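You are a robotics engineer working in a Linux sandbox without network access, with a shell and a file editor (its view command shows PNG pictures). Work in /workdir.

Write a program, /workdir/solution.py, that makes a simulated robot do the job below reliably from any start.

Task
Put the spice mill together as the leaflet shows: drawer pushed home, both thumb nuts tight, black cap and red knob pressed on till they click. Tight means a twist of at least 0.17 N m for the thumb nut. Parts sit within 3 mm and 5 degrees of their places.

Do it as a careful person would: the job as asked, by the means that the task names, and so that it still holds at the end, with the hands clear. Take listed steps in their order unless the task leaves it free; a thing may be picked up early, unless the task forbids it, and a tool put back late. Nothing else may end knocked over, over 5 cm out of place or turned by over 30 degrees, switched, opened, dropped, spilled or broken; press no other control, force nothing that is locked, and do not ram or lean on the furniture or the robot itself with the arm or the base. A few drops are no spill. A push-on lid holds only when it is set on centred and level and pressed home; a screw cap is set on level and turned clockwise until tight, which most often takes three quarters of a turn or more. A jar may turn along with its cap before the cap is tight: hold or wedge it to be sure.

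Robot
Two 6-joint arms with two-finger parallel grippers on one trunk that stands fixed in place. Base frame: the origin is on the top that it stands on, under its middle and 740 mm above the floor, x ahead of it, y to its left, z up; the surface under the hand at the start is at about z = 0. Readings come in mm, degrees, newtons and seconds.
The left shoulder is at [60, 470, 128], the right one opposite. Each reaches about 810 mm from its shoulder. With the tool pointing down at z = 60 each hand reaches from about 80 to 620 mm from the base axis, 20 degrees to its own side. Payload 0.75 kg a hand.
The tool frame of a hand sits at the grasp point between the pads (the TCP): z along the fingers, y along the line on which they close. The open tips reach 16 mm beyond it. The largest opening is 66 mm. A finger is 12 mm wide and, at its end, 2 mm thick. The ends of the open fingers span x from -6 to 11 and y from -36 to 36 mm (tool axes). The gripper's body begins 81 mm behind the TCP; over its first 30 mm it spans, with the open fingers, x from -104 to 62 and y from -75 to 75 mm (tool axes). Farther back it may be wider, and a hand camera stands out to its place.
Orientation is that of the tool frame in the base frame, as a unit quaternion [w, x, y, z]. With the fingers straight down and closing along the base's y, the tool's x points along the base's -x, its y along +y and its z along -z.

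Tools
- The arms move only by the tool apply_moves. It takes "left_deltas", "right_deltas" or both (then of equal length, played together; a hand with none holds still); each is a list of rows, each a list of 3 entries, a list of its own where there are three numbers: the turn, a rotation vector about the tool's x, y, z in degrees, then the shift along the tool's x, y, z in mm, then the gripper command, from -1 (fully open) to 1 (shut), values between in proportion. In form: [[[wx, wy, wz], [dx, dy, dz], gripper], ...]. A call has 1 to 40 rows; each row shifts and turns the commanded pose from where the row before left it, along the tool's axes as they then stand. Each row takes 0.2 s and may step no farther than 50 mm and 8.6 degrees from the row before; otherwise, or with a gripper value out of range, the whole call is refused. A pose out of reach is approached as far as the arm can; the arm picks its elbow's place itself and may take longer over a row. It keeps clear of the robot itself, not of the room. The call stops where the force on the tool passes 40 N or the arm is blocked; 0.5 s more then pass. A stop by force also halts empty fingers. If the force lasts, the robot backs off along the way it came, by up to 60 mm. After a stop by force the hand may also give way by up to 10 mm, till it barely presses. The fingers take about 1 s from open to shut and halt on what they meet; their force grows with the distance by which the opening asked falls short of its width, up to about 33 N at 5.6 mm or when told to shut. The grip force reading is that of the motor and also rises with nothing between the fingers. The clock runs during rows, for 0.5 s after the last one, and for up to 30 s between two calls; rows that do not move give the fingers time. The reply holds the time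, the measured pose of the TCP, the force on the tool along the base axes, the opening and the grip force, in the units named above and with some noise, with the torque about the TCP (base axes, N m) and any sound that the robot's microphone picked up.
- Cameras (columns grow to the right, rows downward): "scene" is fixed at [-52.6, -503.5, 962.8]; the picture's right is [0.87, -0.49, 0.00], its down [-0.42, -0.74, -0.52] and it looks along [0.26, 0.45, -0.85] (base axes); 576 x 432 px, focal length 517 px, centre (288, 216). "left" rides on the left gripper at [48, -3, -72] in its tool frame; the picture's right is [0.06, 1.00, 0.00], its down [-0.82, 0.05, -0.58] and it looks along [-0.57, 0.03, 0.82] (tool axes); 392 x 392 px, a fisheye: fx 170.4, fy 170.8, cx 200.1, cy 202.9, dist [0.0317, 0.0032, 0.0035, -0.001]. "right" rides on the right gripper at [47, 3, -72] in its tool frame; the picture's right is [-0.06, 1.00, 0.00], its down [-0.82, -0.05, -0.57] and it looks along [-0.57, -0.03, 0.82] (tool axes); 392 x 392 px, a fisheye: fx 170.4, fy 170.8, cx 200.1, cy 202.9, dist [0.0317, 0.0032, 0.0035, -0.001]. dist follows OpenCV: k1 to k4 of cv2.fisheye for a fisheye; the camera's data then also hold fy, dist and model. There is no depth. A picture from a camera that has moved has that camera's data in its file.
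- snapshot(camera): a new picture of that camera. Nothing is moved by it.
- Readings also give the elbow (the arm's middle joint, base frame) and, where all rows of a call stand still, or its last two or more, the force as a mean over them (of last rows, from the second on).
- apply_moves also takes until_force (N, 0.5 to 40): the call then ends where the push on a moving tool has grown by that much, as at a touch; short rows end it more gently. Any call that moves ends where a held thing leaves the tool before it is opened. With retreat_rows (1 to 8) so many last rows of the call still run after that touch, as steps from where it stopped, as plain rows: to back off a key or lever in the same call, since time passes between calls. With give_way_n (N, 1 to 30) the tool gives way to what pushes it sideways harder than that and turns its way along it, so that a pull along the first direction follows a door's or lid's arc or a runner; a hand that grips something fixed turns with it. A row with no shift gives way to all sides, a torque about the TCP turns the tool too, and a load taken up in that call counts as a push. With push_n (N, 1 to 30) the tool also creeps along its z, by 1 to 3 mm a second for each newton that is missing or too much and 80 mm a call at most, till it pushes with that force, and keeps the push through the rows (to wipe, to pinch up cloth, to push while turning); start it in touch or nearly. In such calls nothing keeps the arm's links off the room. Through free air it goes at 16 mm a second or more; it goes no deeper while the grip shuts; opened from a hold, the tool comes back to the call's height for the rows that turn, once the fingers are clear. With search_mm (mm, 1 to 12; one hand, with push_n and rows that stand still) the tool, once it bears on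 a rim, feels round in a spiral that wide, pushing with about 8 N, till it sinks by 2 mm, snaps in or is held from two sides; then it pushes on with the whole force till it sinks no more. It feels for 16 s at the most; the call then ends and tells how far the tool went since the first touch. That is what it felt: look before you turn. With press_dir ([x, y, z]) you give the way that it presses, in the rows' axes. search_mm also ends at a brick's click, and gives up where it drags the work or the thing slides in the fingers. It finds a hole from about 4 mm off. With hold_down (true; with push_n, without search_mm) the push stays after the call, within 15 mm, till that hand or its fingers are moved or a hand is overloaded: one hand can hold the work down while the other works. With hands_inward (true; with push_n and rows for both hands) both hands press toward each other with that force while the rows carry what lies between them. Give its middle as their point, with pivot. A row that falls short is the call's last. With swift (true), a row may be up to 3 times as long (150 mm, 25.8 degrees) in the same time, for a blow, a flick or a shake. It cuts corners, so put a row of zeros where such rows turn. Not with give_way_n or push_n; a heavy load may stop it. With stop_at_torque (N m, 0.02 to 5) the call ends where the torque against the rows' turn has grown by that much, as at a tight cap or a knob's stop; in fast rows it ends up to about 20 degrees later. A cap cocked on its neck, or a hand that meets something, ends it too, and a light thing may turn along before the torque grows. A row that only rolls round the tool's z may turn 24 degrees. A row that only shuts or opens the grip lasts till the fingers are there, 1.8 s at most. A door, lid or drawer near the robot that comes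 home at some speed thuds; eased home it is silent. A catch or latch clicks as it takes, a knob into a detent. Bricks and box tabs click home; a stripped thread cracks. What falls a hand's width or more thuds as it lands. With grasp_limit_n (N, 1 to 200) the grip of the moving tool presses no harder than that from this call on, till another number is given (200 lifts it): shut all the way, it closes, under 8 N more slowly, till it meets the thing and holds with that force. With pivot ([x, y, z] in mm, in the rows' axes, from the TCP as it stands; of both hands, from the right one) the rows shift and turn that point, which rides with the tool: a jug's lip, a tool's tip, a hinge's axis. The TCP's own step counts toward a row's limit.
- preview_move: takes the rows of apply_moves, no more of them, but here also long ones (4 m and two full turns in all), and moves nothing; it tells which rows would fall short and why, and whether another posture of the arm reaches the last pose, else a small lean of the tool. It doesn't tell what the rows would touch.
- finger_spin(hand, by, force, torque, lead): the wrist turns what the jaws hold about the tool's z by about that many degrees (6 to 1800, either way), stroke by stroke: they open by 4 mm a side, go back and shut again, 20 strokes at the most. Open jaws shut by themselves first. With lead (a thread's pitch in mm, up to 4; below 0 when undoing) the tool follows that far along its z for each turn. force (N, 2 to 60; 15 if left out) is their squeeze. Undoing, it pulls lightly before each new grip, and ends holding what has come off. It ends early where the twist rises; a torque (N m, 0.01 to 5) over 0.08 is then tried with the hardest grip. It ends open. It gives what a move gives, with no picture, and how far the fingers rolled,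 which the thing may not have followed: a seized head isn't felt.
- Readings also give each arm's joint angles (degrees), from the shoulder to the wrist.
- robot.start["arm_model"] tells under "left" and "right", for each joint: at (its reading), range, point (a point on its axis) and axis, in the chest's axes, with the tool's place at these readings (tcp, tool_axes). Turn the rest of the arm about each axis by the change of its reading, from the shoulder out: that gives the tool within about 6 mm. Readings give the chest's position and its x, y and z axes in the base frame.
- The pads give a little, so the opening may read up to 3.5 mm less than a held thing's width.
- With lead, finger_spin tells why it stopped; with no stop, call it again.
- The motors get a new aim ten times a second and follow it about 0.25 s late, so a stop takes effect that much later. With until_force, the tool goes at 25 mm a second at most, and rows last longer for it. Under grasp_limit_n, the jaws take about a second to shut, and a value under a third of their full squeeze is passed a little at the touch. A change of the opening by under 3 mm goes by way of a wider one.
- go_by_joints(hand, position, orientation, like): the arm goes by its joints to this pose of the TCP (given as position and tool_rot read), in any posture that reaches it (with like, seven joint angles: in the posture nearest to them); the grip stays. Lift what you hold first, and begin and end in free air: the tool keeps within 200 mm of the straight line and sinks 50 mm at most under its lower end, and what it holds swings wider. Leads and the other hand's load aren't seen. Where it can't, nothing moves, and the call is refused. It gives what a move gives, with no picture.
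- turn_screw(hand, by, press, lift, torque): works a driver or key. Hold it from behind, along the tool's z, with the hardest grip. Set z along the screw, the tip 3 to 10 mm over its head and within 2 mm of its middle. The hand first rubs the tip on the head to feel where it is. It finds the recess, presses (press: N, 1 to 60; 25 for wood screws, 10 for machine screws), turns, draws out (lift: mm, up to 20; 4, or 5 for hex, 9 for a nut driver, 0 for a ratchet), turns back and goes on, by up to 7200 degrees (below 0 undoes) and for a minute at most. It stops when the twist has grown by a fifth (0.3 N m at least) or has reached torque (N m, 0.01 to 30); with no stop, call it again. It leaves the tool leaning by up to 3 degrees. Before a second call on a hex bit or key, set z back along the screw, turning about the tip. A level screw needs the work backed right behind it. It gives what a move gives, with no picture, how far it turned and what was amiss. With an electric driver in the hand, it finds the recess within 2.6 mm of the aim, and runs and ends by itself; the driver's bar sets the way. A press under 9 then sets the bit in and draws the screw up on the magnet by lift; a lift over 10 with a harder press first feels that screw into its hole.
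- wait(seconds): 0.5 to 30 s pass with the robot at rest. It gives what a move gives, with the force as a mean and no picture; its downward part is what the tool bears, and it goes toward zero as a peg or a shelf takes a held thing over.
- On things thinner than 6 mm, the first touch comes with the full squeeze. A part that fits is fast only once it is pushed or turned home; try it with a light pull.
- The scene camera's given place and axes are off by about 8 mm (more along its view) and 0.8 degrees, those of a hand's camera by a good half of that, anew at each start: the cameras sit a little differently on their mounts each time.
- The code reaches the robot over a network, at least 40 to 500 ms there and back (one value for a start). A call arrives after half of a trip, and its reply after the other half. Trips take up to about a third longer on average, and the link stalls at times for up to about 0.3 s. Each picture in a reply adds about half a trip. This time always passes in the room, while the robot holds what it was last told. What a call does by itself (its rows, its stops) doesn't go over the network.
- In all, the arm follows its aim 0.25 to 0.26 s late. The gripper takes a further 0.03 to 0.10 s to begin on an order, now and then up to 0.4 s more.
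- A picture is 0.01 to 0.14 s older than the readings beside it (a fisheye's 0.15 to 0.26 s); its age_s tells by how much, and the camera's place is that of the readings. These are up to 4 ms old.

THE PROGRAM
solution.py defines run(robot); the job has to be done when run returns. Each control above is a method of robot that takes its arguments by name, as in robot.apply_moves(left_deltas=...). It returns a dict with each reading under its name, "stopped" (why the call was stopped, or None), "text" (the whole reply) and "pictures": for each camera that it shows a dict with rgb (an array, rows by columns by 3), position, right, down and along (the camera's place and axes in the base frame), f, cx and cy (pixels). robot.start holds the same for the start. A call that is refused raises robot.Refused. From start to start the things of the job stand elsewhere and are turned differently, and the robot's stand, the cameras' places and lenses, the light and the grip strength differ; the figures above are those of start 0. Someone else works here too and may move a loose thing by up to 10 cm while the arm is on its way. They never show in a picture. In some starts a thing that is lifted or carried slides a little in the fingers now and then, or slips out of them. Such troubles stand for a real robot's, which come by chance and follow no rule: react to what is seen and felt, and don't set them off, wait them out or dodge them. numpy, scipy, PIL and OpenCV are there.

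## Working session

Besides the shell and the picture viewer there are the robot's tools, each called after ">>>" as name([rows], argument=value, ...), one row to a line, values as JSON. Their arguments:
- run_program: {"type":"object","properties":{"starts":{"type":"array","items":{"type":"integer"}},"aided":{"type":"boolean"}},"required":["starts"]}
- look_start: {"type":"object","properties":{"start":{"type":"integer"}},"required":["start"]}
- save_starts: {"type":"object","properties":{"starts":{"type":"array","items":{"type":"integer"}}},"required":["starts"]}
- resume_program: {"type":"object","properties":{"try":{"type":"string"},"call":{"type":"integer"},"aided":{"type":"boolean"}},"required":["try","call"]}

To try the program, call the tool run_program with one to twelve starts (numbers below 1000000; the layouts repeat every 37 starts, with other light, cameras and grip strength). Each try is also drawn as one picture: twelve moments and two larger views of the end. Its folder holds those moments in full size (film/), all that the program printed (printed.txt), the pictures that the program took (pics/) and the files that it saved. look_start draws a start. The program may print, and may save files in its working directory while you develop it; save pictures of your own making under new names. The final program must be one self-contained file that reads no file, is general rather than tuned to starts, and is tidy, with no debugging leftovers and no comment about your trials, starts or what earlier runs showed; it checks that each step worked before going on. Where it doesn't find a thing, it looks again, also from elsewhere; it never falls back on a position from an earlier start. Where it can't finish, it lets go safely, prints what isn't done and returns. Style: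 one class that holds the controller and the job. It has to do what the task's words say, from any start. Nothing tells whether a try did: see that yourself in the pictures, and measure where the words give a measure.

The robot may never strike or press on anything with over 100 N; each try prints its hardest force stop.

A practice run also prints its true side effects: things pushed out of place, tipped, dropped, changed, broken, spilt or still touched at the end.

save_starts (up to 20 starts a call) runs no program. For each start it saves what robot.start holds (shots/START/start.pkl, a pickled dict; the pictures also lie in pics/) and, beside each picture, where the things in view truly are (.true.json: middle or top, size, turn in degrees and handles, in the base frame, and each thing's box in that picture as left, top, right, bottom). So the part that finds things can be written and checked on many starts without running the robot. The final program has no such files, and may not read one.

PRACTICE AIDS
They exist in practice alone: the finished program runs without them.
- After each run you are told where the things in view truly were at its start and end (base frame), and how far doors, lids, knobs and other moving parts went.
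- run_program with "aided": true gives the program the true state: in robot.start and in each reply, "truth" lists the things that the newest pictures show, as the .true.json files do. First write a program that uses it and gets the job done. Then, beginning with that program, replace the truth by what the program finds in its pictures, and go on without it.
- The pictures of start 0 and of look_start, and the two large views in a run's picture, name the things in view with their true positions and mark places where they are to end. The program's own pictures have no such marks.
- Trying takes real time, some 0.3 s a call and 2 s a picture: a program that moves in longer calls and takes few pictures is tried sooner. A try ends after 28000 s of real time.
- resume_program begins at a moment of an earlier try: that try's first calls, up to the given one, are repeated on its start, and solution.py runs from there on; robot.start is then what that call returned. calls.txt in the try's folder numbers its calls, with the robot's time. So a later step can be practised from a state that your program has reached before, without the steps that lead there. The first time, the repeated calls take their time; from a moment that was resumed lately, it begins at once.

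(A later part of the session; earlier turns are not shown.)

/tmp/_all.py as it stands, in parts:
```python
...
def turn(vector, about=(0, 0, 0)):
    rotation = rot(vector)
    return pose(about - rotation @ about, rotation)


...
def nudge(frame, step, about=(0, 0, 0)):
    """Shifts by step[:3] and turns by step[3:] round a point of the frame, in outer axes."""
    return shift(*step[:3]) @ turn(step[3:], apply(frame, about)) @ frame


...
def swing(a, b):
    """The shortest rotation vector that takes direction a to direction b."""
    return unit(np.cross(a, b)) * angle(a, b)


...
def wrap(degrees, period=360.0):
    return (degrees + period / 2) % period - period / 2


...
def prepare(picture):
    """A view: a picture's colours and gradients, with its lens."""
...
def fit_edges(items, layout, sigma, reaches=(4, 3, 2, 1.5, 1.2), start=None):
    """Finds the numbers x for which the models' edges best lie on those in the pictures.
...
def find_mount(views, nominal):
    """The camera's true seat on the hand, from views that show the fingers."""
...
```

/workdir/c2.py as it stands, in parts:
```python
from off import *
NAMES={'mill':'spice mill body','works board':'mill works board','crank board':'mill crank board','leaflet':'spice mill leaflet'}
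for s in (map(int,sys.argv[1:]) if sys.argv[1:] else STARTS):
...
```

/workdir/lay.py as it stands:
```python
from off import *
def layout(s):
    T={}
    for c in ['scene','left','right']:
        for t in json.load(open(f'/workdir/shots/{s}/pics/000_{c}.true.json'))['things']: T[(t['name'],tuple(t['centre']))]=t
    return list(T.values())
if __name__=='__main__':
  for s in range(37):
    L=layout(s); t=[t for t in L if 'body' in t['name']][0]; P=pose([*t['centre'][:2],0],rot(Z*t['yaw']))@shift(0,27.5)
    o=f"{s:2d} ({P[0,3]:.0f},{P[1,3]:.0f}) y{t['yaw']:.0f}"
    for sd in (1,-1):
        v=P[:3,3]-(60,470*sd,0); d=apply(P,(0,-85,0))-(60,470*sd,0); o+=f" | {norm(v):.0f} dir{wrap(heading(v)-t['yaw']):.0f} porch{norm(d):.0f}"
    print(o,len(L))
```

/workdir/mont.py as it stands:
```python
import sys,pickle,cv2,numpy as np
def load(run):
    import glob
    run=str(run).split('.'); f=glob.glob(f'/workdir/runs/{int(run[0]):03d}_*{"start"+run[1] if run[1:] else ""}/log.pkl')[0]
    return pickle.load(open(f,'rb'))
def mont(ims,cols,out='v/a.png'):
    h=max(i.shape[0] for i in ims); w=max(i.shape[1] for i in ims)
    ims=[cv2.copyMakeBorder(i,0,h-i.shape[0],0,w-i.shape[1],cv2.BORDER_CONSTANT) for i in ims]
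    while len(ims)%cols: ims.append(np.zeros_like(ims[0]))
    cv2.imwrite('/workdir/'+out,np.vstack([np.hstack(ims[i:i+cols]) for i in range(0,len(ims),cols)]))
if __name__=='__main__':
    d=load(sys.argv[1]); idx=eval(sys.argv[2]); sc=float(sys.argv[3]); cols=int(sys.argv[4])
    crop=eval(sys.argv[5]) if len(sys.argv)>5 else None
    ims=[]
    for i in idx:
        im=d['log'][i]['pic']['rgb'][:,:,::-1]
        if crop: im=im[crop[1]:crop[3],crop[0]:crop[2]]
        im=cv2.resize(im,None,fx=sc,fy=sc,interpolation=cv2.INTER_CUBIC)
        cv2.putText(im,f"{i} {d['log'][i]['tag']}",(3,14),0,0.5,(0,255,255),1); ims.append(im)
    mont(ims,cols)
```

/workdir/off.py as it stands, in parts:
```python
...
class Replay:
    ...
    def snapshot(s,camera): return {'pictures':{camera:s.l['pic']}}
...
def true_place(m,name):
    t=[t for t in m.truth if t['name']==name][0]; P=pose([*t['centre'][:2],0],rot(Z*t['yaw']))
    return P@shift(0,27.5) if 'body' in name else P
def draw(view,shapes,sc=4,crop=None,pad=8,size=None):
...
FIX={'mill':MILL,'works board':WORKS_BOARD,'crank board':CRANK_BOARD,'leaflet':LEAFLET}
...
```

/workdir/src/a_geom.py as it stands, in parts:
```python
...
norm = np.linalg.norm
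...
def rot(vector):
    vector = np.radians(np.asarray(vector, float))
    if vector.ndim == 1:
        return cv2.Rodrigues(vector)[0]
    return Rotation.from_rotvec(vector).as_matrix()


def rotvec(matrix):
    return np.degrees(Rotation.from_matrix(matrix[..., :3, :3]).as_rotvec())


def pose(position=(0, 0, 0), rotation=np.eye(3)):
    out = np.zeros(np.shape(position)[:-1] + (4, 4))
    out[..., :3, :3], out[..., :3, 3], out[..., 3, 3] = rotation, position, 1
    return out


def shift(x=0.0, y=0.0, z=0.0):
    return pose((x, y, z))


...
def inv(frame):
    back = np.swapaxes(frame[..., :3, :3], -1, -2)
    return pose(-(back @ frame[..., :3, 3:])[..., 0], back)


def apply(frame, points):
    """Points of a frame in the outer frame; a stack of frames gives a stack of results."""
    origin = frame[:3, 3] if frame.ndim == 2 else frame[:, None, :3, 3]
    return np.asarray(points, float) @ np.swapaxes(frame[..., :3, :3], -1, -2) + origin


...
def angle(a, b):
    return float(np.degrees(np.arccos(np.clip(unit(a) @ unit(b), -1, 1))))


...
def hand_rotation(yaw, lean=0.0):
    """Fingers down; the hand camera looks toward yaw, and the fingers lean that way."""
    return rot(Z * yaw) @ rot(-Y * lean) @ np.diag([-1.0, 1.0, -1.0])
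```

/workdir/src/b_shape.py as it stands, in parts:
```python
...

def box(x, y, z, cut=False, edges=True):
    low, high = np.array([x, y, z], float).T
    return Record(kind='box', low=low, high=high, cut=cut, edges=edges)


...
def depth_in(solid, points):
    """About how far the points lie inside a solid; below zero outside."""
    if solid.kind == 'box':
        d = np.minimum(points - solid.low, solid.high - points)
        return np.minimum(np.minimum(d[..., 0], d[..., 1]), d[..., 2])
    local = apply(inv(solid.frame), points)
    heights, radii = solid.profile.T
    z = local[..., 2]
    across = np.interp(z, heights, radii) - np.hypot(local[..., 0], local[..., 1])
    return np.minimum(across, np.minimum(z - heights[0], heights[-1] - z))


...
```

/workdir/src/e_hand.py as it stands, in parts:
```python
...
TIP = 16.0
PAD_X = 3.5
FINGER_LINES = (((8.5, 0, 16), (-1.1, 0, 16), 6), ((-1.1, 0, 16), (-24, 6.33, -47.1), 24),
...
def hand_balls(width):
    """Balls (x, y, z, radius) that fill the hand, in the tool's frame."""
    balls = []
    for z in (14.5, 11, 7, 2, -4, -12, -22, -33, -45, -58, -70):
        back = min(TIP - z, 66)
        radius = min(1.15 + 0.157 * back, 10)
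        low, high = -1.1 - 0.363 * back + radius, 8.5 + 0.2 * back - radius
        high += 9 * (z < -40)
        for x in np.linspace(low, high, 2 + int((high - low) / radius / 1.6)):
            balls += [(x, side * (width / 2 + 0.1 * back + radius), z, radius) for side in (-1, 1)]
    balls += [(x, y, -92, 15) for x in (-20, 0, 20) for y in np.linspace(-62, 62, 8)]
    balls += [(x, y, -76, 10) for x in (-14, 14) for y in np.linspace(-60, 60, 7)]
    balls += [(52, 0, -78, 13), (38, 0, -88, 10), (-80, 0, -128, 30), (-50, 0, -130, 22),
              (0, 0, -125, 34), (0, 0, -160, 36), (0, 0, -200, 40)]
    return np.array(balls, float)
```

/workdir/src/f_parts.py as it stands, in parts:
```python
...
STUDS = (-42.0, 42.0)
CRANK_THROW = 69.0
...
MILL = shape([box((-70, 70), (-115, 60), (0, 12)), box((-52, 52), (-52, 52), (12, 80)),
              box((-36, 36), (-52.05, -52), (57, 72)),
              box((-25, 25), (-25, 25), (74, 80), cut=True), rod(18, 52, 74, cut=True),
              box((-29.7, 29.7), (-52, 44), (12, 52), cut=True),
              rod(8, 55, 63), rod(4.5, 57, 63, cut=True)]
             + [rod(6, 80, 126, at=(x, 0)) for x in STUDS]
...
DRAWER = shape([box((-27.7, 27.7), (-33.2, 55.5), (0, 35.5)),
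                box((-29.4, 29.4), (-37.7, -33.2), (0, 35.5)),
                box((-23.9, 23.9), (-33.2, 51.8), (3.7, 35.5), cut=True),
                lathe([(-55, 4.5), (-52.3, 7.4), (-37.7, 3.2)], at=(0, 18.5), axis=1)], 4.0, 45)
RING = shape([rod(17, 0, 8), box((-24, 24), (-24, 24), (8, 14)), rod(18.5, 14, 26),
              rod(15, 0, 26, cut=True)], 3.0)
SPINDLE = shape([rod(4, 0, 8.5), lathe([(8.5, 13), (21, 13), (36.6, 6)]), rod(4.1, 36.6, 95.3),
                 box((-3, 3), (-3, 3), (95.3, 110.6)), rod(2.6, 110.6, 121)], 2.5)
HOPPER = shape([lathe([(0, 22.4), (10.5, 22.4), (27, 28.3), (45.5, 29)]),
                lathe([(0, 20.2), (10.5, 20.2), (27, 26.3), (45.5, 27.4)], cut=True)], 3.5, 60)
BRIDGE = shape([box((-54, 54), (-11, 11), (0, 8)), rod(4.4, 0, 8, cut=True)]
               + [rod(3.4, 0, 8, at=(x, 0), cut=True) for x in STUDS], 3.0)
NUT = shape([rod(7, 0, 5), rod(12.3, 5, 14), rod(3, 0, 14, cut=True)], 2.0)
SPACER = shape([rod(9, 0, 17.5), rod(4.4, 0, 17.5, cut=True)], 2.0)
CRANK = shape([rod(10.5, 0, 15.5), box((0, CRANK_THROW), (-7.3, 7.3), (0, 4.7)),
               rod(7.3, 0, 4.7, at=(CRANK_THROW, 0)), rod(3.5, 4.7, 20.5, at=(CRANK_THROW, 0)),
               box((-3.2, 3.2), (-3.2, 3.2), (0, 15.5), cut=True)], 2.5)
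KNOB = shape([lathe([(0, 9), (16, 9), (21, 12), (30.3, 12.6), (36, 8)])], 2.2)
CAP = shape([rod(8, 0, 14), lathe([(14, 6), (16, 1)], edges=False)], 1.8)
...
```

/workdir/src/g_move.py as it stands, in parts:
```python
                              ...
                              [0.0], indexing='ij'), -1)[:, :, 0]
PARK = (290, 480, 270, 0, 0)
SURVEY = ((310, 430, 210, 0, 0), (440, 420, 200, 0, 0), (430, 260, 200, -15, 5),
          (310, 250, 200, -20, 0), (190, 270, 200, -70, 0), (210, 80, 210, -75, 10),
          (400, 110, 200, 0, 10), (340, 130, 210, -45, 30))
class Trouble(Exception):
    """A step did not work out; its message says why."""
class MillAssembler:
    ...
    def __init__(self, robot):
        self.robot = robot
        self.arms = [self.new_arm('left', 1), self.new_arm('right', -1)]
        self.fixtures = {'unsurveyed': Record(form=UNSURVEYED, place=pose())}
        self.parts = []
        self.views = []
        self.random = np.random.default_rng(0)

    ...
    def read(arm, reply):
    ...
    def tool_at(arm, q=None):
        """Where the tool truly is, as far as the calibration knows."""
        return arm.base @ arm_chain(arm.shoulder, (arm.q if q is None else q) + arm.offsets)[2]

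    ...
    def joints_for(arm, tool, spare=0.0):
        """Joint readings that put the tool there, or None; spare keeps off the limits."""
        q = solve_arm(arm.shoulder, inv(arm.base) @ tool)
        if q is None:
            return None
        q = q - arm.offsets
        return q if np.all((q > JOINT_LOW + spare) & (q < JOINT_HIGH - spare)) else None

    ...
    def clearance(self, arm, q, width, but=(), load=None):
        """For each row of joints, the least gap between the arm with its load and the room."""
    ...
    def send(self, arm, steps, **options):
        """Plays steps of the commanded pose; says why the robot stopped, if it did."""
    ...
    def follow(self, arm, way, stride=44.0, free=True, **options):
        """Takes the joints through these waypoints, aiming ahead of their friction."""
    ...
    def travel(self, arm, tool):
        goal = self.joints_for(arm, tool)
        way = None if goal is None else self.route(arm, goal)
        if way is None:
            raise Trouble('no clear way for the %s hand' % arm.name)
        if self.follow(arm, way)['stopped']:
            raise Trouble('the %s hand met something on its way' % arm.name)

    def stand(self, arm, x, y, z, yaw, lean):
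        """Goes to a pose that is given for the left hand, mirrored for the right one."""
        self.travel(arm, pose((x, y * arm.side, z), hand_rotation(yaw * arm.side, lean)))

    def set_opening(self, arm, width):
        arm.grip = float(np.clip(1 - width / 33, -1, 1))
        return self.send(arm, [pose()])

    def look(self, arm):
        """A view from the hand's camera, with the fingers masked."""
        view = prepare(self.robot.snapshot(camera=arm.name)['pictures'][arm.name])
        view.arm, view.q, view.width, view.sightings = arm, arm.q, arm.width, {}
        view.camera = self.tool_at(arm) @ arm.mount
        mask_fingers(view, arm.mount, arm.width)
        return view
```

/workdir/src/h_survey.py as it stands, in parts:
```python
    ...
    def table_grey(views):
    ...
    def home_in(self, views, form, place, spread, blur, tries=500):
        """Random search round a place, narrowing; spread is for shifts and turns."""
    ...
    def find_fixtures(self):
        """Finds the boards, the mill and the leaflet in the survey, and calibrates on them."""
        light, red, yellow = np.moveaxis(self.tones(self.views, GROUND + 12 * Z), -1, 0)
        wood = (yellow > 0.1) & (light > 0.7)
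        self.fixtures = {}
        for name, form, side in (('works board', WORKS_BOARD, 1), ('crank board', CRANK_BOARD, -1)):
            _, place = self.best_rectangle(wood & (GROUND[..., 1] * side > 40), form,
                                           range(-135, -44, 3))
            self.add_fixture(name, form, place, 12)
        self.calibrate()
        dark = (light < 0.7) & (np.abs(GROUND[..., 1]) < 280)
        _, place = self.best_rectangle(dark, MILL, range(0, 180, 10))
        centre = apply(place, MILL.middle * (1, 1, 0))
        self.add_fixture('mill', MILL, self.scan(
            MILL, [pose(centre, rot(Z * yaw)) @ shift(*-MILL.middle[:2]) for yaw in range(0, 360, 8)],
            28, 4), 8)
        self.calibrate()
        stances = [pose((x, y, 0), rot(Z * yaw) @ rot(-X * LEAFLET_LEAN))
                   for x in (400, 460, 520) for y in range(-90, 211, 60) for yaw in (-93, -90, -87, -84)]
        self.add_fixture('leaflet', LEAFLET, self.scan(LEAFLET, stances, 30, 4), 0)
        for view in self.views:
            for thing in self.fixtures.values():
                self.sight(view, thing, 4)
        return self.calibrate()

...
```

View /workdir/v/a.png

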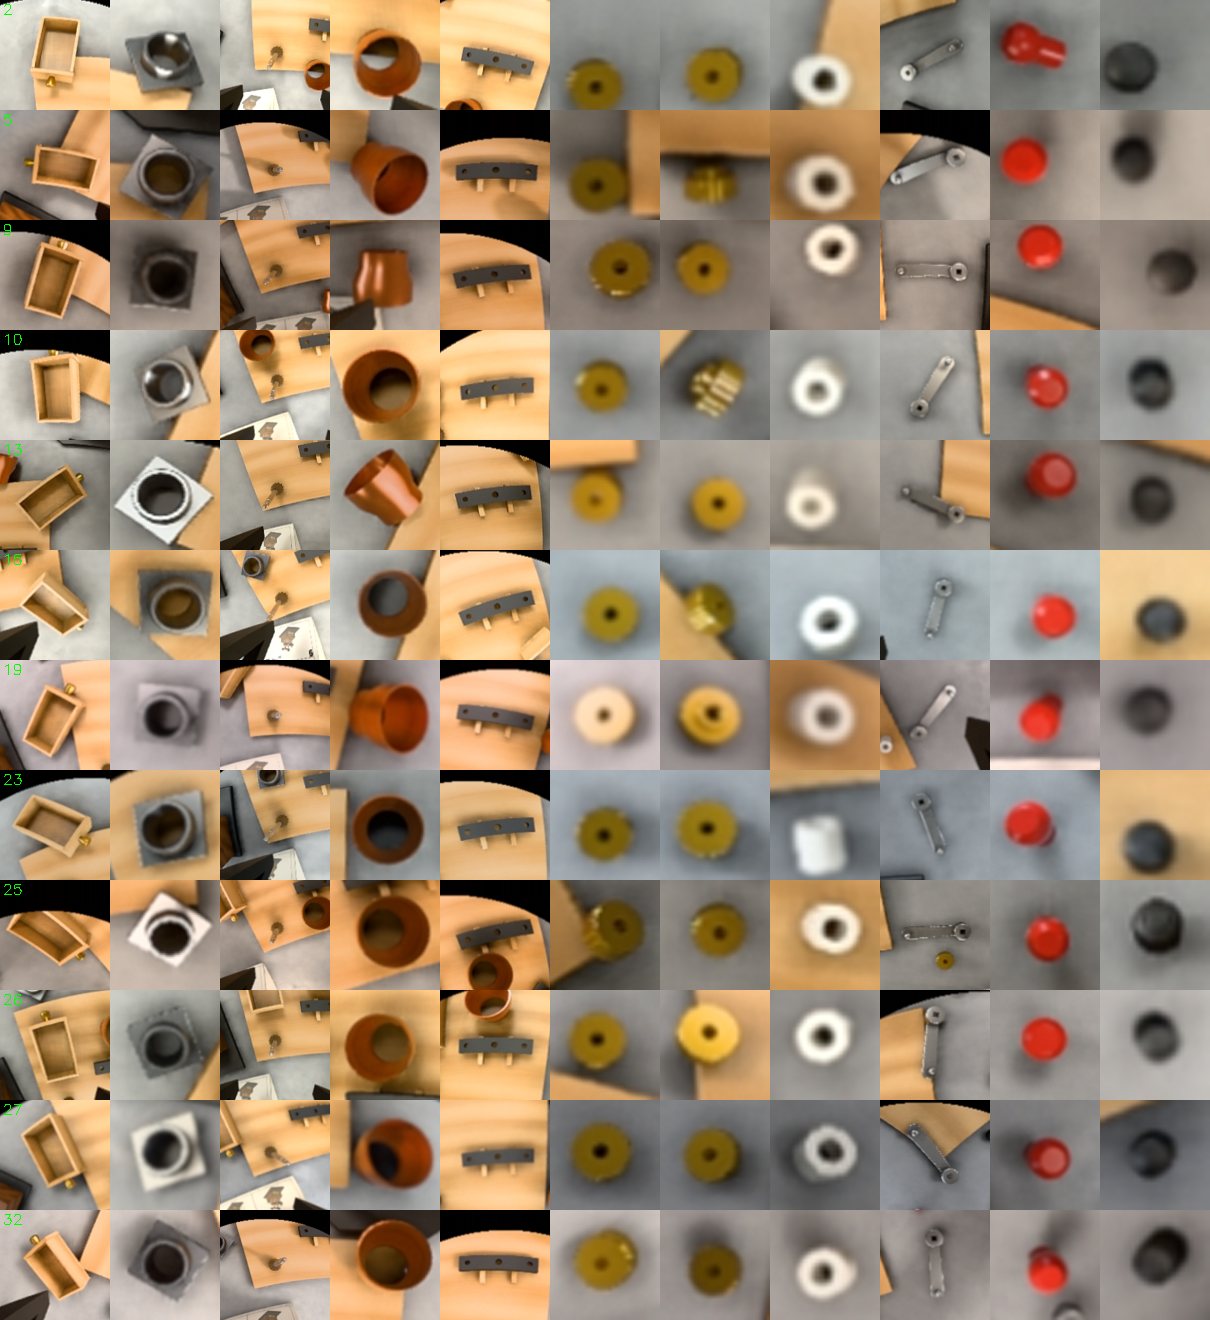

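```bash
cd /workdir && cat >> src/a_geom.py <<'E'


def between(a, b, share):
    return pose(a[:3, 3] + share * (b - a)[:3, 3],
                rot(share * rotvec(b[:3, :3] @ a[:3, :3].T)) @ a[:3, :3])


def tilt_of(frame):
    return angle(frame[:3, 2], Z)
E
cat >> src/f_parts.py <<'E'


def part_list():
    """The parts in the leaflet's order.

    seat is the part's place on the mill, and period the turn after which it fits again.
    It is held at grip, where it is width wide, with the hand turned by a multiple of
    grip_step from grip_yaw. stops are the heights over the seat at which it meets something.
    """
    def part(name, form, seat, period, grip, width, stops, grip_yaw=0, grip_step=15):
        return Record(name=name, form=form, seat=shift(*seat), period=period, stops=stops,
                      grip=np.array(grip, float), width=width, grip_yaw=grip_yaw,
                      grip_step=grip_step, place=None, held=None, seated=False)

    return [part('drawer', DRAWER, (0, -14.3, 12), 360, (0, -14, 22), 55.4, (), 90, 180),
            part('ring burr', RING, (0, 0, 66), 90, (0, 0, 22.5), 37, (14,)),
            part('spindle', SPINDLE, (0, 0, 56.5), 90, (0, 0, 101), 6, (35.5, 6.5), 0, 90),
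            part('hopper', HOPPER, (0, 0, 80), 0, (0, 0, 38), 57.5, (97.5, 12)),
            part('bridge', BRIDGE, (0, 0, 126), 180, (0, 0, 4), 22, (51.5, 41, 22), 0, 180),
            part('thumb nut', NUT, (STUDS[0], 0, 134), 0, (0, 0, 9.5), 24.6, (14,)),
            part('thumb nut', NUT, (STUDS[1], 0, 134), 0, (0, 0, 9.5), 24.6, (14,)),
            part('spacer', SPACER, (0, 0, 134), 0, (0, 0, 11), 18, (43.5, 33)),
            part('crank', CRANK, (0, 0, 152), 360, (0, 0, 10), 21, (25.5, 15), 0, 180),
            part('red knob', KNOB, (CRANK_THROW, 0, 156.7), 0, (0, 0, 26), 24.6, (16,)),
            part('black cap', CAP, (0, 0, 167.5), 0, (0, 0, 9), 16, (10,))]
E
python3 - <<'E'
import re
s=open('/workdir/src/g_move.py').read()
s=s.replace("self.parts = []","self.parts = part_list()")
s=s.replace('''    def stand(self, arm, x''','''    def glide(self, arm, tool, stride=20.0, **options):
        """Goes straight to a pose."""
        here = self.tool_at(arm)
        count = 1 + int(norm((tool - here)[:3, 3]) / 8 + norm(rotvec(inv(here) @ tool)) / 4)
        way = [self.joints_for(arm, between(here, tool, (k + 1) / count)) for k in range(count)]
        if any(q is None for q in way):
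            raise Trouble('the %s hand cannot reach there' % arm.name)
        return self.follow(arm, way, stride, **options)

    def reach(self, arm, tool, within=0.7, point=(0, 0, 10), stride=20.0):
        """Goes straight to a pose, and corrects what friction leaves at a point of the tool."""
        for _ in range(4):
            if self.glide(arm, tool, stride)['stopped']:
                raise Trouble('the %s hand met something' % arm.name)
            miss = apply(self.tool_at(arm), point) - apply(tool, point)
            if norm(miss * (1, 1, 0.5)) < within:
                break

    def stand(self, arm, x''')
s=s.replace('''    def set_opening(self, arm, width):
        arm.grip = float(np.clip(1 - width / 33, -1, 1))
        return self.send(arm, [pose()])''','''    def set_opening(self, arm, width, **options):
        arm.grip = float(np.clip(1 - width / 33, -1, 1))
        return self.send(arm, [pose()], **options)''')
open('/workdir/src/g_move.py','w').write(s)
E
cat > src/j_plan.py <<'E'

    # ------------------------------------------------------------ choosing a grasp

    @staticmethod
    def grasp_pose(part, yaw, lean):
        """The tool's pose in the part's frame."""
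        return pose(part.grip, hand_rotation(yaw, lean)) @ shift(-PAD_X, 0, -PAD_Z)

    def posture_costs(self, arm, tools, backs, width, but=()):
        """How awkward and how tight each pose of the tool is, with the pose backed off from it."""
        costs, rows, joints = np.full(len(tools), np.inf), [], []
        for row, (tool, back) in enumerate(zip(tools, backs)):
            if tool[2, 2] < -0.6:
                pair = [self.joints_for(arm, frame, 3.0) for frame in (tool, back)]
                if pair[0] is not None and pair[1] is not None:
                    rows.append(row)
                    joints.append([pair[0], (2 * pair[0] + pair[1]) / 3, pair[1]])
        if rows:
            q = np.array(joints)
            gaps = self.clearance(arm, q.reshape(-1, 6), width, but).reshape(-1, 3).min(1)
            awkward = (np.maximum(q[..., 2] - 135, 0) / 12 + np.maximum(q[..., 4] - 108, 0) / 8
                       + np.maximum(25 - q[..., 4], 0) / 8 + np.maximum(35 - q[..., 2], 0) / 8
                       + np.maximum(np.abs(q[..., 5]) - 140, 0) / 20) ** 2
            costs[rows] = np.where(gaps > 0.5, awkward.max(1) + 4 / np.maximum(gaps, 0.5), np.inf)
        return costs
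E
cat >> src/e_hand.py <<'E'
E
sed -i 's/^PAD_X = 3.5/PAD_X, PAD_Z = 3.5, 10.0/' src/e_hand.py; cat mk.sh; cat runs/009_start2/printed.txt | head; ls runs/009_start2; head -5 runs/009_start2/calls.txt
```

```text
#!/bin/bash
# mk.sh TAIL... : concatenates the final pieces and the given dev pieces
cd /workdir/src; cat [a-w]_*.py "$@" > ../solution.py; python3 -m py_compile ../solution.py
calls.txt
film
film.png
log.pkl
pics
printed.txt
solution.py
1 2.8 s apply_moves
2 4.8 s apply_moves
3 6.2 s apply_moves
4 6.2 s snapshot
5 7.8 s apply_moves
```

```bash
cd /workdir && cat > src/j_plan.py <<'E'

    # ------------------------------------------------------------ choosing a grasp

    def posture_costs(self, arm, tools, backs, width, but=()):
        """How awkward and how tight each pose of the tool is, with the way back from it."""
        costs, rows, joints = np.full(len(tools), np.inf), [], []
        for row in np.flatnonzero(tools[:, 2, 2] < -0.6):
            near = self.joints_for(arm, tools[row], 3.0)
            far = None if near is None else self.joints_for(arm, backs[row], 3.0)
            if far is not None and np.abs(far - near).max() < 60:
                rows.append(row)
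                joints.append([near, (2 * near + far) / 3, far])
        if rows:
            q = np.array(joints)
            gaps = self.clearance(arm, q.reshape(-1, 6), width, but).reshape(-1, 3).min(1)
            awkward = (np.maximum(q[..., 2] - 135, 0) / 12 + np.maximum(q[..., 4] - 108, 0) / 8
                       + np.maximum(25 - q[..., 4], 0) / 8 + np.maximum(35 - q[..., 2], 0) / 8
                       + np.maximum(np.abs(q[..., 5]) - 140, 0) / 20) ** 2
            costs[rows] = np.where(gaps > 0.3, awkward.max(1) + 4 / np.maximum(gaps, 0.3), np.inf)
        return costs + (np.degrees(np.arccos(np.clip(-tools[:, 2, 2], -1, 1))) / 25) ** 2

    @staticmethod
    def grasps(part, leans):
        """Poses of the tool in the part's frame."""
        return np.array([pose(part.grip, hand_rotation(yaw, lean)) @ shift(-PAD_X, 0, -PAD_Z)
                         for lean in leans
                         for yaw in range(part.grip_yaw, part.grip_yaw + 360, part.grip_step)])

    def pick_costs(self, arm, part, place, grasps):
        tools = place @ grasps
        kept, part.place = part.place, place
        costs = self.posture_costs(arm, tools, tools @ shift(z=-APPROACH), opening_for(part))
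        part.place = kept
        return costs + (tools[:, 2, 1] / 0.25) ** 2

    def put_costs(self, arm, part, goals, entries, grasps):
        """For each goal of the part and each grasp; entries are where the part comes from."""
        tools, backs = ((np.array(a)[:, None] @ grasps).reshape(-1, 4, 4) for a in (goals, entries))
        _, first, index = np.unique(np.round(tools.reshape(-1, 16) + 0.00123, 2), axis=0,
                                    return_index=True, return_inverse=True)
        costs = self.posture_costs(arm, tools[first], backs[first], part.width + 7, [part])
        return costs[index].reshape(len(goals), -1)

    def seat_goals(self, part):
        """The ways that the part may sit on the mill, and where each one is entered."""
        mill = self.fixtures['mill'].place
        if part.form is DRAWER:
            return ([mill @ part.seat @ shift(y=-DRAWER_LEFT_OUT)],
                    [mill @ part.seat @ shift(0, -DRAWER_ENTRY, 6)])
        goals = [mill @ part.seat @ turn(Z * yaw) for yaw in range(0, 360, part.period or 15)]
        return goals, [goal @ shift(z=part.stops[0] + 12) for goal in goals]

    def best_move(self, part, place, goals, entries, leans, arms=None):
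        """The cheapest arm, grasp and goal for taking the part from a place to one of the goals."""
        best = Record(cost=np.inf)
        for arm in arms or self.arms:
            grasps = self.grasps(part, leans)
            picks = self.pick_costs(arm, part, place, grasps)
            grasps, picks = grasps[np.isfinite(picks)], picks[np.isfinite(picks)]
            if len(picks):
                costs = self.put_costs(arm, part, goals, entries, grasps) + picks
                goal, grasp = np.unravel_index(costs.argmin(), costs.shape)
                if costs.min() < best.cost:
                    best = Record(cost=costs.min(), arm=arm, grasp=grasps[grasp], goal=goals[goal])
        return best
E
cat >> src/f_parts.py <<'E'


def opening_for(part):
    return min(max(part.width + 15, 24), 66)
E
python3 - <<'E'
s=open('/workdir/src/g_move.py').read()
s=s.replace("PARK = (","APPROACH = 45.0\nLEANS = (0, 10, 20, 30, 40, -10, -20, -30)\nDRAWER_ENTRY, DRAWER_LEFT_OUT = 99.0, 54.0\nPARK = (")
open('/workdir/src/g_move.py','w').write(s)
E
cat > src/k_pick.py <<'E'

    # ------------------------------------------------------------ measuring close up

    def level(self, place):
        """The place with its tilt taken out."""
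        return pose(place[:3, 3], rot(swing(place[:3, 2], Z)) @ place[:3, :3])

    def refit(self, part, views, spread, tilt):
        """Fits a part that lies on the table to pictures; says how well it fits."""
        form, place = part.form, part.place
        if spread > 2:
            sigma = np.array([spread, spread, 1.5, tilt, tilt, 4 * (part.period > 0)])
            place, _ = self.home_in(views, form, place, sigma, 1.0 + spread / 3)
        backs = [inv(view.camera) for view in views]
        start = np.r_[apply(place, form.middle) - apply(part.place, form.middle),
                      rotvec(place @ inv(part.place))]
        found = fit_edges([(view, form, self.covers(view.camera)) for view in views],
                          lambda x: [back @ nudge(part.place, x, form.middle) for back in backs],
                          (3 * spread, 3 * spread, 1.5, tilt, tilt, 10), (3, 2, 1.5, 1.2, 1.2), start)
        part.place = nudge(part.place, found.x, form.middle)
        return found.score

    def fit_held(self, view, part, slack):
        """Measures how the part lies in the fingers; says how well it fits."""
        back, held = inv(view.arm.mount), part.held
        sigma = np.array([slack, 0.5, slack, 1.0, 1.5 * slack, 1.5])
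        start = np.zeros(6)
        if slack > 1:
            seen = Record(**{**vars(view), 'camera': view.arm.mount})
            place, _ = self.home_in([seen], part.form, held, 0.7 * sigma, 2.5)
            start = np.r_[apply(place, part.grip) - apply(held, part.grip), rotvec(place @ inv(held))]
        found = fit_edges([(view, part.form, ())], lambda x: [back @ nudge(held, x, part.grip)],
                          sigma, (3, 2, 1.5, 1.2, 1.2), start)
        part.held = nudge(held, found.x, part.grip)
        return found.score

    def move_mill(self, place):
        self.fixtures['mill'].place = place
        for part in self.parts:
            if part.seated:
                part.place = place @ part.sits

    def fit_mill(self, view, slack):
        """Measures where the mill lies as seen from this hand; says how well it fits."""
        mill, back, held = self.fixtures['mill'], inv(view.camera), view.arm.holding
        things = [(MILL, pose())] + [(p.form, p.sits) for p in self.parts if p.seated]
        top, start = np.array([0, 0, 110.0]), np.zeros(6)
        if slack > 3:
            place, _ = self.home_in([view], MILL, mill.place,
                                    slack * np.array([1, 1, .6, .15, .15, .2]), 1.5 + slack / 3, 700)
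            start = np.r_[apply(place, top) - apply(mill.place, top), rotvec(place @ inv(mill.place))]
        covers = [(form, back @ nudge(mill.place, start, top) @ sits) for form, sits in things]
        if held is not None:
            covers.append((held.form, inv(view.arm.mount) @ held.held))
        found = fit_edges([(view, form, covers[:k] + covers[k + 1:])
                           for k, (form, _) in enumerate(things)],
                          lambda x: back @ nudge(mill.place, x, top) @ np.array([s for _, s in things]),
                          slack * np.array([2, 2, 2, .5, .5, .7]), (4, 3, 2, 1.5, 1.2, 1.2), start)
        self.move_mill(nudge(mill.place, found.x, top))
        return found.score

    # ------------------------------------------------------------ picking up

    def pick(self, arm, part, grasp):
        for other in self.arms:
            if other is not arm:
                self.park(other)
        self.set_opening(arm, opening_for(part))
        self.travel(arm, part.place @ grasp @ shift(z=-APPROACH))
        tilt = 1.0 if tilt_of(part.place) < 5 else 4.0
        self.note('far', self.refit(part, [self.look(arm)], 5, tilt), part)
        self.reach(arm, part.place @ grasp @ shift(z=-18), 1.5)
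        self.note('near', self.refit(part, [self.look(arm)], 2, tilt), part)
        self.reach(arm, part.place @ grasp, 0.8, stride=10)
        self.note('at', self.refit(part, [self.look(arm)], 2, tilt), part)
        held = inv(self.tool_at(arm)) @ part.place
        self.set_opening(arm, 0, grasp_limit_n=25)
        self.note('shut', arm.width, part)
        held[1, 3] -= apply(held, part.grip)[1]
        part.held, part.place, arm.holding = held, None, part
        self.glide(arm, shift(z=30) @ self.tool_at(arm))
        self.note('held', self.fit_held(self.look(arm), part, 2.0), part)

    def park(self, arm):
        x, y, z = PARK[:3]
        if norm(self.tool_at(arm)[:3, 3] - (x, y * arm.side, z)) > 40:
            self.stand(arm, *PARK)

    def release(self, arm, part):
        self.set_opening(arm, part.width + 9)
        part.place, arm.holding = self.tool_at(arm) @ part.held, None
        return part.place

    # ------------------------------------------------------------ fitting parts on

    def align(self, arm, part, goal, within=0.4, slack=2.0):
        """Brings the held part to a place given in the mill's frame, checking by eye."""
        mill = self.fixtures['mill']
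        for _ in range(4):
            self.reach(arm, mill.place @ goal @ inv(part.held), within, part.held[:3, 3], 12)
            view = self.look(arm)
            a = self.fit_held(view, part, 1.0)
            b = self.fit_mill(view, slack)
            miss = inv(mill.place @ goal) @ self.tool_at(arm) @ part.held
            self.note('align', (a, b, miss[:3, 3], rotvec(miss)), part)
            if norm(miss[:2, 3]) < within * 1.5 and norm(rotvec(miss)) < 1.2:
                return
            slack = 1.5
E
cat > src/x_log.py <<'E'


import time,pickle,os,glob,copy
np.set_printoptions(precision=2,suppress=True,linewidth=200)
class Logger:
    def __init__(s,robot):
        s.r=robot; s.start=robot.start; s.Refused=robot.Refused; s.calls=[]; s.log=[]; s.last=robot.start; s.tag=''; s.notes=[]; s.truth=robot.start.get('truth'); s.base=0; s.f=open('notes.txt','w')
    def __getattr__(s,name):
        def call(**kw):
            t=time.time(); r=getattr(s.r,name)(**kw)
            lean={k:v for k,v in r.items() if k not in('pictures','truth')}
            s.calls.append((name,kw,lean,time.time()-t,s.tag))
            if name=='snapshot':
                s.log.append(dict(cam=kw['camera'],tag=s.tag,pic=r['pictures'][kw['camera']],truth=r.get('truth'),read={k:v for k,v in s.last.items() if k not in('pictures','truth')},call=len(s.calls)))
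                s.truth=r.get('truth')
            elif 't' in r:
                s.last=r
                opts={k:v for k,v in kw.items() if 'deltas' not in k}
                if r.get('stopped') or set(opts)-{'grasp_limit_n'} or 'sound' in r['text'].lower() or 'heard' in r['text'].lower():
                    s.say('   call',s.base+len(s.calls),name,opts,'STOP',r.get('stopped'),'|',' / '.join(l for l in r['text'].split('\n') if not l.startswith(('left_','right_','chest','t:'))))
            return r
        return call
    def say(s,*a): print(*a,file=s.f,flush=True)
    def save(s): pickle.dump(dict(log=s.log,calls=s.calls,start=dict(s.start),notes=s.notes,base=s.base),open('log.pkl','wb'))
TRUE={'drawer':'mill drawer','ring burr':'ring burr','spindle':'burr spindle','hopper':'copper hopper','bridge':'mill bridge','thumb nut':'thumb nut','spacer':'spacer collar','crank':'mill crank','red knob':'crank knob','black cap':'spindle cap'}
FORMS={k:v for k,v in globals().items() if isinstance(v,Record) and hasattr(v,'solids')}
class P(pickle.Pickler):
    def persistent_id(s,o):
        if isinstance(o,Logger): return 'robot'
        if isinstance(o,Record):
            for k,v in FORMS.items():
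                if v is o: return k
class U(pickle.Unpickler):
    def persistent_load(s,k): return s.robot if k=='robot' else FORMS[k]
def rel_truth(truth,name):
    if not truth: return ''
    mill=[t for t in truth if 'body' in t['name']]
    if not mill: return ''
    M=pose([*mill[0]['centre'][:2],0],rot(Z*mill[0]['yaw']))@shift(0,27.5)
    return ' '.join(f"true{apply(inv(M),t['centre']).round(1)} y{wrap(t['yaw']-mill[0]['yaw']):.0f} t{t['tilt']}" for t in truth if t['name']==TRUE[name] and norm(apply(inv(M),t['centre'])[:2])<170)
class Dev(MillAssembler):
    def note(s,what,value,part=None):
        lg=s.robot; f=lambda v: ' '.join(map(f,v)) if isinstance(v,tuple) else ('%.2f'%v if isinstance(v,float) else str(v))
        o=f'{lg.base+len(lg.calls)} p{len(lg.log)-1} {lg.last["t"]:.0f}s {part.name if part else ""} {what} {f(value)}'
        if part is not None:
            if part.place is not None and not part.seated and part.held is None: o+=f' @{apply(part.place,part.form.middle).round(1)} t{tilt_of(part.place):.1f}'
            elif part.held is not None and part.place is None: o+=f' held{apply(part.held,part.grip).round(1)} ax{np.degrees(part.held[:2,2]).round(1)} '+rel_truth(lg.truth,part.name)
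            else: o+=' '+rel_truth(lg.truth,part.name)
        lg.say(o)
        if lg.log:
            arm=s.arms[lg.log[-1]['cam']=='right']
            if lg.log[-1]['call']==len(lg.calls):
                cam=s.tool_at(arm)@arm.mount; key=lambda form:[k for k,v in FORMS.items() if v is form][0]
                lg.log[-1]['shapes']=[(key(t.form),inv(cam)@t.place) for t in s.parts+[s.fixtures['mill']] if t.place is not None]+([(key(arm.holding.form),inv(arm.mount)@arm.holding.held)] if arm.holding else [])
                lg.log[-1].update(mount=arm.mount,camera=cam,tag=what)
    def checkpoint(s,name):
        views,s.views=s.views,[]
        with open(f'ck_{name}.pkl','wb') as f: P(f).dump((vars(s),s.robot.base+len(s.robot.calls)))
        s.views=views; s.robot.say('CHECKPOINT',name,s.robot.base+len(s.robot.calls))
    @classmethod
    def restore(cls,lg,run,name):
        with open(glob.glob(f'/workdir/runs/{run}/ck_{name}.pkl')[0],'rb') as f: u=U(f); u.robot=lg; d,lg.base=u.load()
        m=cls.__new__(cls); vars(m).update(d); return m
    def true_parts(s,truth):
        for name,tn in TRUE.items():
            ts=[t for t in truth if t['name']==tn]
            for part,t in zip([p for p in s.parts if p.name==name],ts):
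                part.place=pose(t['centre'],rot(Z*t['yaw']))@shift(*-part.form.middle)
E
cat >> src/h_survey.py <<'E'

    def survey(self):
        for arm in self.arms:
            self.stand(arm, *PARK)
        for arm in self.arms:
            first = prepare(self.robot.start['pictures'][arm.name])
            first.width = self.robot.start[arm.name + '_width']
            self.set_opening(arm, 20)
            second = prepare(self.robot.snapshot(camera=arm.name)['pictures'][arm.name])
            second.width = arm.width
            arm.mount, _ = find_mount([first, second], arm.mount)
            self.set_opening(arm, 66)
            for stance in SURVEY:
                self.stand(arm, *stance)
                self.views.append(self.look(arm))
            self.stand(arm, *PARK)
            arm.grey = self.table_grey(self.views[-len(SURVEY):])
        self.find_fixtures()
E
cat > src/x6.py <<'E'


def run(robot):
    lg=Logger(robot); m=Dev(lg)
    try:
        m.survey(); T={}
        for t in lg.start['truth']+[t for l in lg.log for t in l['truth']]: T[t['name'],tuple(np.round(np.array(t['centre'])/8))]=t
        m.true_parts(list(T.values())); m.checkpoint('0')
        part=m.parts[1]; mv=m.best_move(part,part.place,*m.seat_goals(part),LEANS); m.note('plan',(mv.cost,mv.arm.name))
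        arm=mv.arm; m.pick(arm,part,mv.grasp); goal=inv(m.fixtures['mill'].place)@mv.goal
        m.travel(arm,mv.goal@shift(z=part.stops[0]+15)@inv(part.held))
        m.align(arm,part,goal@shift(z=part.stops[0]+15),1.0,5)
        m.align(arm,part,goal@shift(z=part.stops[0]+3))
        m.goal=goal; m.checkpoint('1')
    finally: lg.save()
E
./mk.sh x_log.py x6.py
cat > pl.py <<'E'
from lay import *
exec(open('src/x_log.py').read().replace("open('notes.txt','w')","None"))
class R: start=pickle.load(open('shots/0/start.pkl','rb'))
def world(s):
    m=Dev(R); L=layout(s); m.truth=L; m.true_parts(L)
    NAMES={'mill':'spice mill body','works board':'mill works board','crank board':'mill crank board','leaflet':'spice mill leaflet'}
    m.fixtures={n:Record(name=n,form=FIX[n],place=true_place(m,t)) for n,t in NAMES.items()}
    m.fixtures['leaflet'].place=m.fixtures['leaflet'].place@shift(y=-94)@turn(-X*27); return m
if __name__=='__main__':
  for s in map(int,sys.argv[1:]):
    m=world(s); o=f'{s}:'; t=time.time()
    for p in m.parts:
        if p.place is None: o+=' ?'; continue
        mv=m.best_move(p,p.place,*m.seat_goals(p),LEANS)
        o+=f' {p.name[:3]} '+(f'{mv.arm.name[0]}{mv.cost:.1f}/{np.degrees(np.arcsin(-mv.grasp[2,0])):.0f}' if np.isfinite(mv.cost) else '--')
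        p.seated=True; p.sits=p.seat; m.move_mill(m.fixtures['mill'].place)
    print(o,'%.1fs'%(time.time()-t))
E
python3 pl.py 0 1 2 3 9
```

```text
0: dra l1.4/10 rin l5.7/-10 spi l0.6/-0 hop l1.2/-0 bri -- thu l1.9/-0 thu r3.0/-10 spa l1.5/-0 cra r4.9/-30 red r1.1/-10 bla r6.4/20 1.1s
1: dra l2.3/-0 rin l3.1/-0 spi l0.6/-0 hop l1.2/-0 bri -- thu r2.5/10 thu r5.5/30 spa r3.2/-20 cra r3.2/20 red l2.1/20 bla r5.1/-20 0.9s
2: dra -- rin l4.3/-0 spi l0.6/-0 hop l1.5/-10 bri -- thu r2.3/-0 thu r5.5/30 spa r3.2/-20 cra r3.1/20 red l5.4/30 bla l5.1/-20 0.8s
3: dra l2.4/-0 rin l3.1/-0 spi l1.0/10 hop l2.2/-10 bri -- thu r2.8/-10 thu r2.8/-10 spa r2.0/-10 cra -- red r1.2/10 bla r3.5/-10 0.9s
9: dra l1.4/10 rin l3.1/-0 spi l1.9/20 hop l2.5/20 bri -- thu l7.8/40 thu r3.6/-20 spa r5.2/-30 cra l6.5/10 red r2.1/20 bla l5.1/-20 0.7s
```

```bash
cd /workdir && python3 - <<'E'
s=open('src/b_shape.py').read()
s=s.replace('''def box(x, y, z, cut=False, edges=True):
    low, high = np.array([x, y, z], float).T
    return Record(kind='box', low=low, high=high, cut=cut, edges=edges)
''','''def box(x, y, z, cut=False, edges=True, mouth=Z):
    """A block; one that is cut out of the solids before it is open toward mouth."""
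    low, high = np.array([x, y, z], float).T
    return Record(kind='box', low=low, high=high, cut=cut, edges=edges, beyond=30 * cut * mouth)
''')
s=s.replace('''        d = np.minimum(points - solid.low, solid.high - points)
''','''        d = np.minimum(points - (solid.low + np.minimum(solid.beyond, 0)),
                       solid.high + np.maximum(solid.beyond, 0) - points)
''')
s=s.replace("np.minimum(z - heights[0], heights[-1] - z))","np.minimum(z - heights[0], heights[-1] + 30 * solid.cut - z))")
open('src/b_shape.py','w').write(s)
s=open('src/f_parts.py').read()
s=s.replace("(12, 52), cut=True)","(12, 52), cut=True, mouth=-Y)")
open('src/f_parts.py','w').write(s)
s=open('src/j_plan.py').read()
s=s.replace("costs[rows] = np.where(gaps > 0.3, awkward.max(1) + 4 / np.maximum(gaps, 0.3), np.inf)","tight = 0.5 * np.maximum(3.5 - gaps, 0) ** 2 + 0.05 * np.maximum(12 - gaps, 0)\n            costs[rows] = np.where(gaps > 0.2, awkward.max(1) + tight, np.inf)")
open('src/j_plan.py','w').write(s)
s=open('src/e_hand.py').read()
s=s.replace("    return np.array(balls, float)","    balls = np.array(balls, float)\n    balls[:, 3] += 0.04 * np.maximum(-balls[:, 2], 0)\n    return balls")
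open('src/e_hand.py','w').write(s)
E
./mk.sh x_log.py x6.py; python3 pl.py 0 1 2 3 9 23 32
```

```text
0: dra l0.7/10 rin l4.4/-0 spi l0.2/-0 hop l0.4/-0 bri l0.6/-0 thu l0.8/-0 thu r1.6/-10 spa l0.7/-0 cra r3.8/-30 red r0.5/-10 bla r5.6/20 1.0s
1: dra l2.0/10 rin l1.7/-0 spi l0.2/-0 hop l0.4/-0 bri l0.6/-0 thu r1.2/-0 thu r4.4/-30 spa r2.1/-20 cra r2.1/20 red l1.5/20 bla r4.2/-20 0.8s
2: dra -- rin l3.0/-0 spi l0.2/-0 hop l0.7/-10 bri l0.6/-0 thu r0.9/-0 thu r4.4/-30 spa r2.1/20 cra r2.0/20 red l4.8/30 bla l4.2/-20 0.7s
3: dra l2.2/10 rin l1.7/-0 spi l0.5/-10 hop l1.4/-10 bri l0.8/-0 thu r1.3/-10 thu r1.3/-10 spa r1.1/-10 cra -- red r0.6/10 bla r2.2/-10 0.9s
9: dra l0.7/10 rin l1.7/-0 spi l1.5/20 hop l1.7/20 bri l1.1/-10 thu l6.9/40 thu r2.5/-20 spa r4.0/-30 cra r5.9/40 red r1.5/20 bla l4.2/-20 0.7s
23: dra l0.7/-10 rin l1.8/-0 spi l1.5/20 hop l1.7/-20 bri l1.9/20 thu r4.4/-30 thu r1.2/10 spa r2.1/20 cra r3.2/-20 red r1.5/-10 bla r4.3/-20 0.7sTraceback (most recent call last):
  File "/workdir/pl.py", line 11, in <module>
    m=world(s); o=f'{s}:'; t=time.time()
  File "/workdir/pl.py", line 7, in world
    m.fixtures={n:Record(name=n,form=FIX[n],place=true_place(m,t)) for n,t in NAMES.items()}
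                                                  ~~~~~~~~~~^^^^^
  File "/workdir/off.py", line 24, in true_place
    t=[t for t in m.truth if t['name']==name][0]; P=pose([*t['centre'][:2],0],rot(Z*t['yaw']))
      ~~~~~~~~~~~~~~~~~~~~~~~~~~~~~~~~~~~~~~~^^^
IndexError: list index out of range
```

>>> run_program(starts=[0], aided=true)

```text
start 0: the program crashed; ended at 58 s after 50 calls; force stops 1, the hardest at 40 N; side effects: sm burr is still touched; picture: runs/010_start0/film.png
truly, at the start (base frame, mm): spice mill body middle [285.0, 80.0, 74.0], turned -90.0 degrees; mill drawer middle [398.0, 452.0, 35.0], turned -89.0 degrees; ring burr middle [203.0, 471.0, 30.0], turned 139.0 degrees; burr spindle middle [365.0, 300.0, 67.0], turned -90.0 degrees; copper hopper middle [393.0, 205.0, 23.0], turned -131.0 degrees; mill bridge middle [305.0, 413.0, 29.0], turned -90.0 degrees; spacer collar middle [334.0, -34.0, 9.0], turned -78.0 degrees; mill crank middle [187.0, -205.0, 21.0], turned 46.0 degrees; thumb nut middle [148.0, 27.0, 7.0], turned -177.0 degrees; thumb nut middle [210.0, -335.0, 7.0], turned -109.0 degrees; spindle cap middle [381.0, -36.0, 8.0], turned -38.0 degrees; crank knob middle [415.0, -173.0, 18.0], turned -148.0 degrees; spice mill leaflet middle [557.0, 169.0, 133.0], turned -91.0 degrees; mill works board middle [290.0, 370.0, 12.0], turned -90.0 degrees; mill crank board middle [266.0, -180.0, 5.0], turned -98.0 degrees
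truly, at the end (base frame, mm): spice mill body middle [285.0, 80.0, 74.0], turned -90.0 degrees; mill drawer middle [398.0, 452.0, 35.0], turned -89.0 degrees; ring burr middle [203.0, 471.0, 30.0], turned 140.0 degrees; burr spindle middle [365.0, 300.0, 67.0], turned -90.0 degrees; copper hopper middle [393.0, 205.0, 23.0], turned -131.0 degrees; mill bridge middle [305.0, 413.0, 29.0], turned -90.0 degrees; spacer collar middle [334.0, -34.0, 9.0], turned -78.0 degrees; mill crank middle [187.0, -205.0, 21.0], turned 46.0 degrees; thumb nut middle [148.0, 27.0, 7.0], turned -177.0 degrees; thumb nut middle [210.0, -335.0, 7.0], turned -109.0 degrees; spindle cap middle [381.0, -36.0, 8.0], turned -38.0 degrees; crank knob middle [415.0, -173.0, 18.0], turned -148.0 degrees; mill works board middle [290.0, 370.0, 12.0], turned -90.0 degrees; label feeder middle [221.0, 670.0, 38.0], turned -90.0 degrees; shipping label middle [195.0, 670.0, 75.0], turned -90.0 degrees; marmalade jar middle [70.0, 725.0, 26.0], turned -90.0 degrees
Traceback (most recent call last):
  File "solution.py", line 1242, in run
    arm=mv.arm; m.pick(arm,part,mv.grasp); goal=inv(m.fixtures['mill'].place)@mv.goal
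                ~~~~~~^^^^^^^^^^^^^^^^^^^
  File "solution.py", line 1130, in pick
    self.reach(arm, part.place @ grasp, 0.8, stride=10)
    ~~~~~~~~~~^^^^^^^^^^^^^^^^^^^^^^^^^^^^^^^^^^^^^^^^^
  File "solution.py", line 775, in reach
    raise Trouble('the %s hand met something' % arm.name)
<run_path>.Trouble: the left hand met something
```

```bash
cd /workdir && cat runs/010_start0/notes.txt; cat > sh.py <<'E'
"""sh.py RUN idxs [size] [cols] [crop] : logged pictures with the fitted outlines"""
from off import *
d=load(sys.argv[1]); idx=eval(sys.argv[2]); size=int(sys.argv[3]) if sys.argv[3:] else 500; cols=int(sys.argv[4]) if sys.argv[4:] else 3
crop=eval(sys.argv[5]) if sys.argv[5:] else (60,50,340,330); ims=[]
for i in idx:
    l=d['log'][i]; v=prepare(l['pic'])
    sh=[(globals()[k],p) for k,p in l.get('shapes',[]) if norm(p[:3,3])<330 and p[2,3]>0] if not sys.argv[6:] else []
    im=draw(v,sh,crop=crop,size=size); cv2.putText(im,f"{i} {l['tag']}",(3,14),0,.5,(0,255,255)); ims.append(im)
mont(ims,cols)
E
python3 sh.py 10 '[-2,-1]' 600 2; python3 - <<'E'
from mont import *
d=load(10)
for c in d['calls'][-3:]: print(c[0],len(c[1].get('left_deltas',[])),c[2]['text'])
E
```

```text
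CHECKPOINT 0 42
42 p17 44s  plan 4.42 left
45 p18 54s ring burr far 0.38 @[208.8 472.3  26.3] t1.1
49 p19 56s ring burr near 0.23 @[213.3 471.2  24.5] t2.8
   call 50 apply_moves {} STOP stopped in row 3 (left hand): the force on the tool passed its limit at 40 N (the readings are from after the stop); the commanded pose is now the measured one | left joints allow a turn about the tool's z of: [20.0, -30.0] / stops so far: 1, the hardest at 40 N / stopped in row 3 (left hand): the force on the tool passed its limit at 40 N (the readings are from after the stop); the commanded pose is now the measured one
apply_moves 1 t: 56.4
left_position: [202.9, 472.1, 65.0]
left_tool_rot: [-0.034, 0.07, 0.997, 0.001]
left_wrist_force: [1.5, -1.0, -5.2]
left_wrist_torque: [0.1, -0.07, -0.04]
left_width: 52.4
left_grasp_force: 0.0
left_joint angles: [-0.3, -30.7, 0.0, 151.2, -0.5, 63.4, -8.1]
left_elbow: [-43.1, 469.3, 414.6]
right_position: [284.9, -480.2, 268.6]
right_tool_rot: [0.0, 0.0, 1.0, 0.001]
right_wrist_force: [2.3, 0.3, -0.3]
right_wrist_torque: [-0.14, -0.17, -0.02]
right_width: 66.1
right_grasp_force: 0.0
right_joint angles: [-2.7, -24.8, 0.0, 106.6, 0.1, 98.3, -2.7]
right_elbow: [-11.7, -469.1, 425.5]
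left joints allow a turn about the tool's z of: [50.0, -40.0]
chest position: [0.0, -0.1, 128.2]
chest axes: [[1.0, 0.0, 0.0], [0.0, 1.0, 0.0], [0.0, 0.0, 1.0]]
snapshot 0 taken
apply_moves 3 t: 58.2
left_position: [206.1, 471.4, 48.0]
left_tool_rot: [-0.049, 0.068, 0.996, -0.003]
left_wrist_force: [-1.1, -1.3, 2.4]
left_wrist_torque: [0.19, -0.26, -0.03]
left_width: 52.5
left_grasp_force: 0.2
left_joint angles: [-0.4, -25.6, 0.0, 151.9, -0.1, 59.5, -8.2]
left_elbow: [-16.2, 470.5, 423.9]
right_position: [284.6, -480.6, 268.4]
right_tool_rot: [0.0, 0.0, 1.0, 0.001]
right_wrist_force: [0.1, 1.1, 0.8]
right_wrist_torque: [-0.07, 0.09, 0.0]
right_width: 66.1
right_grasp_force: 0.0
right_joint angles: [-2.8, -24.8, 0.0, 106.6, 0.1, 98.3, -2.8]
right_elbow: [-16.5, -462.3, 425.7]
left joints allow a turn about the tool's z of: [20.0, -30.0]
chest position: [0.0, -0.1, 128.2]
chest axes: [[1.0, 0.0, 0.0001], [0.0, 1.0, 0.0001], [-0.0001, -0.0001, 1.0]]
stops so far: 1, the hardest at 40 N
stopped in row 3 (left hand): the force on the tool passed its limit at 40 N (the readings are from after the stop); the commanded pose is now the measured one
```

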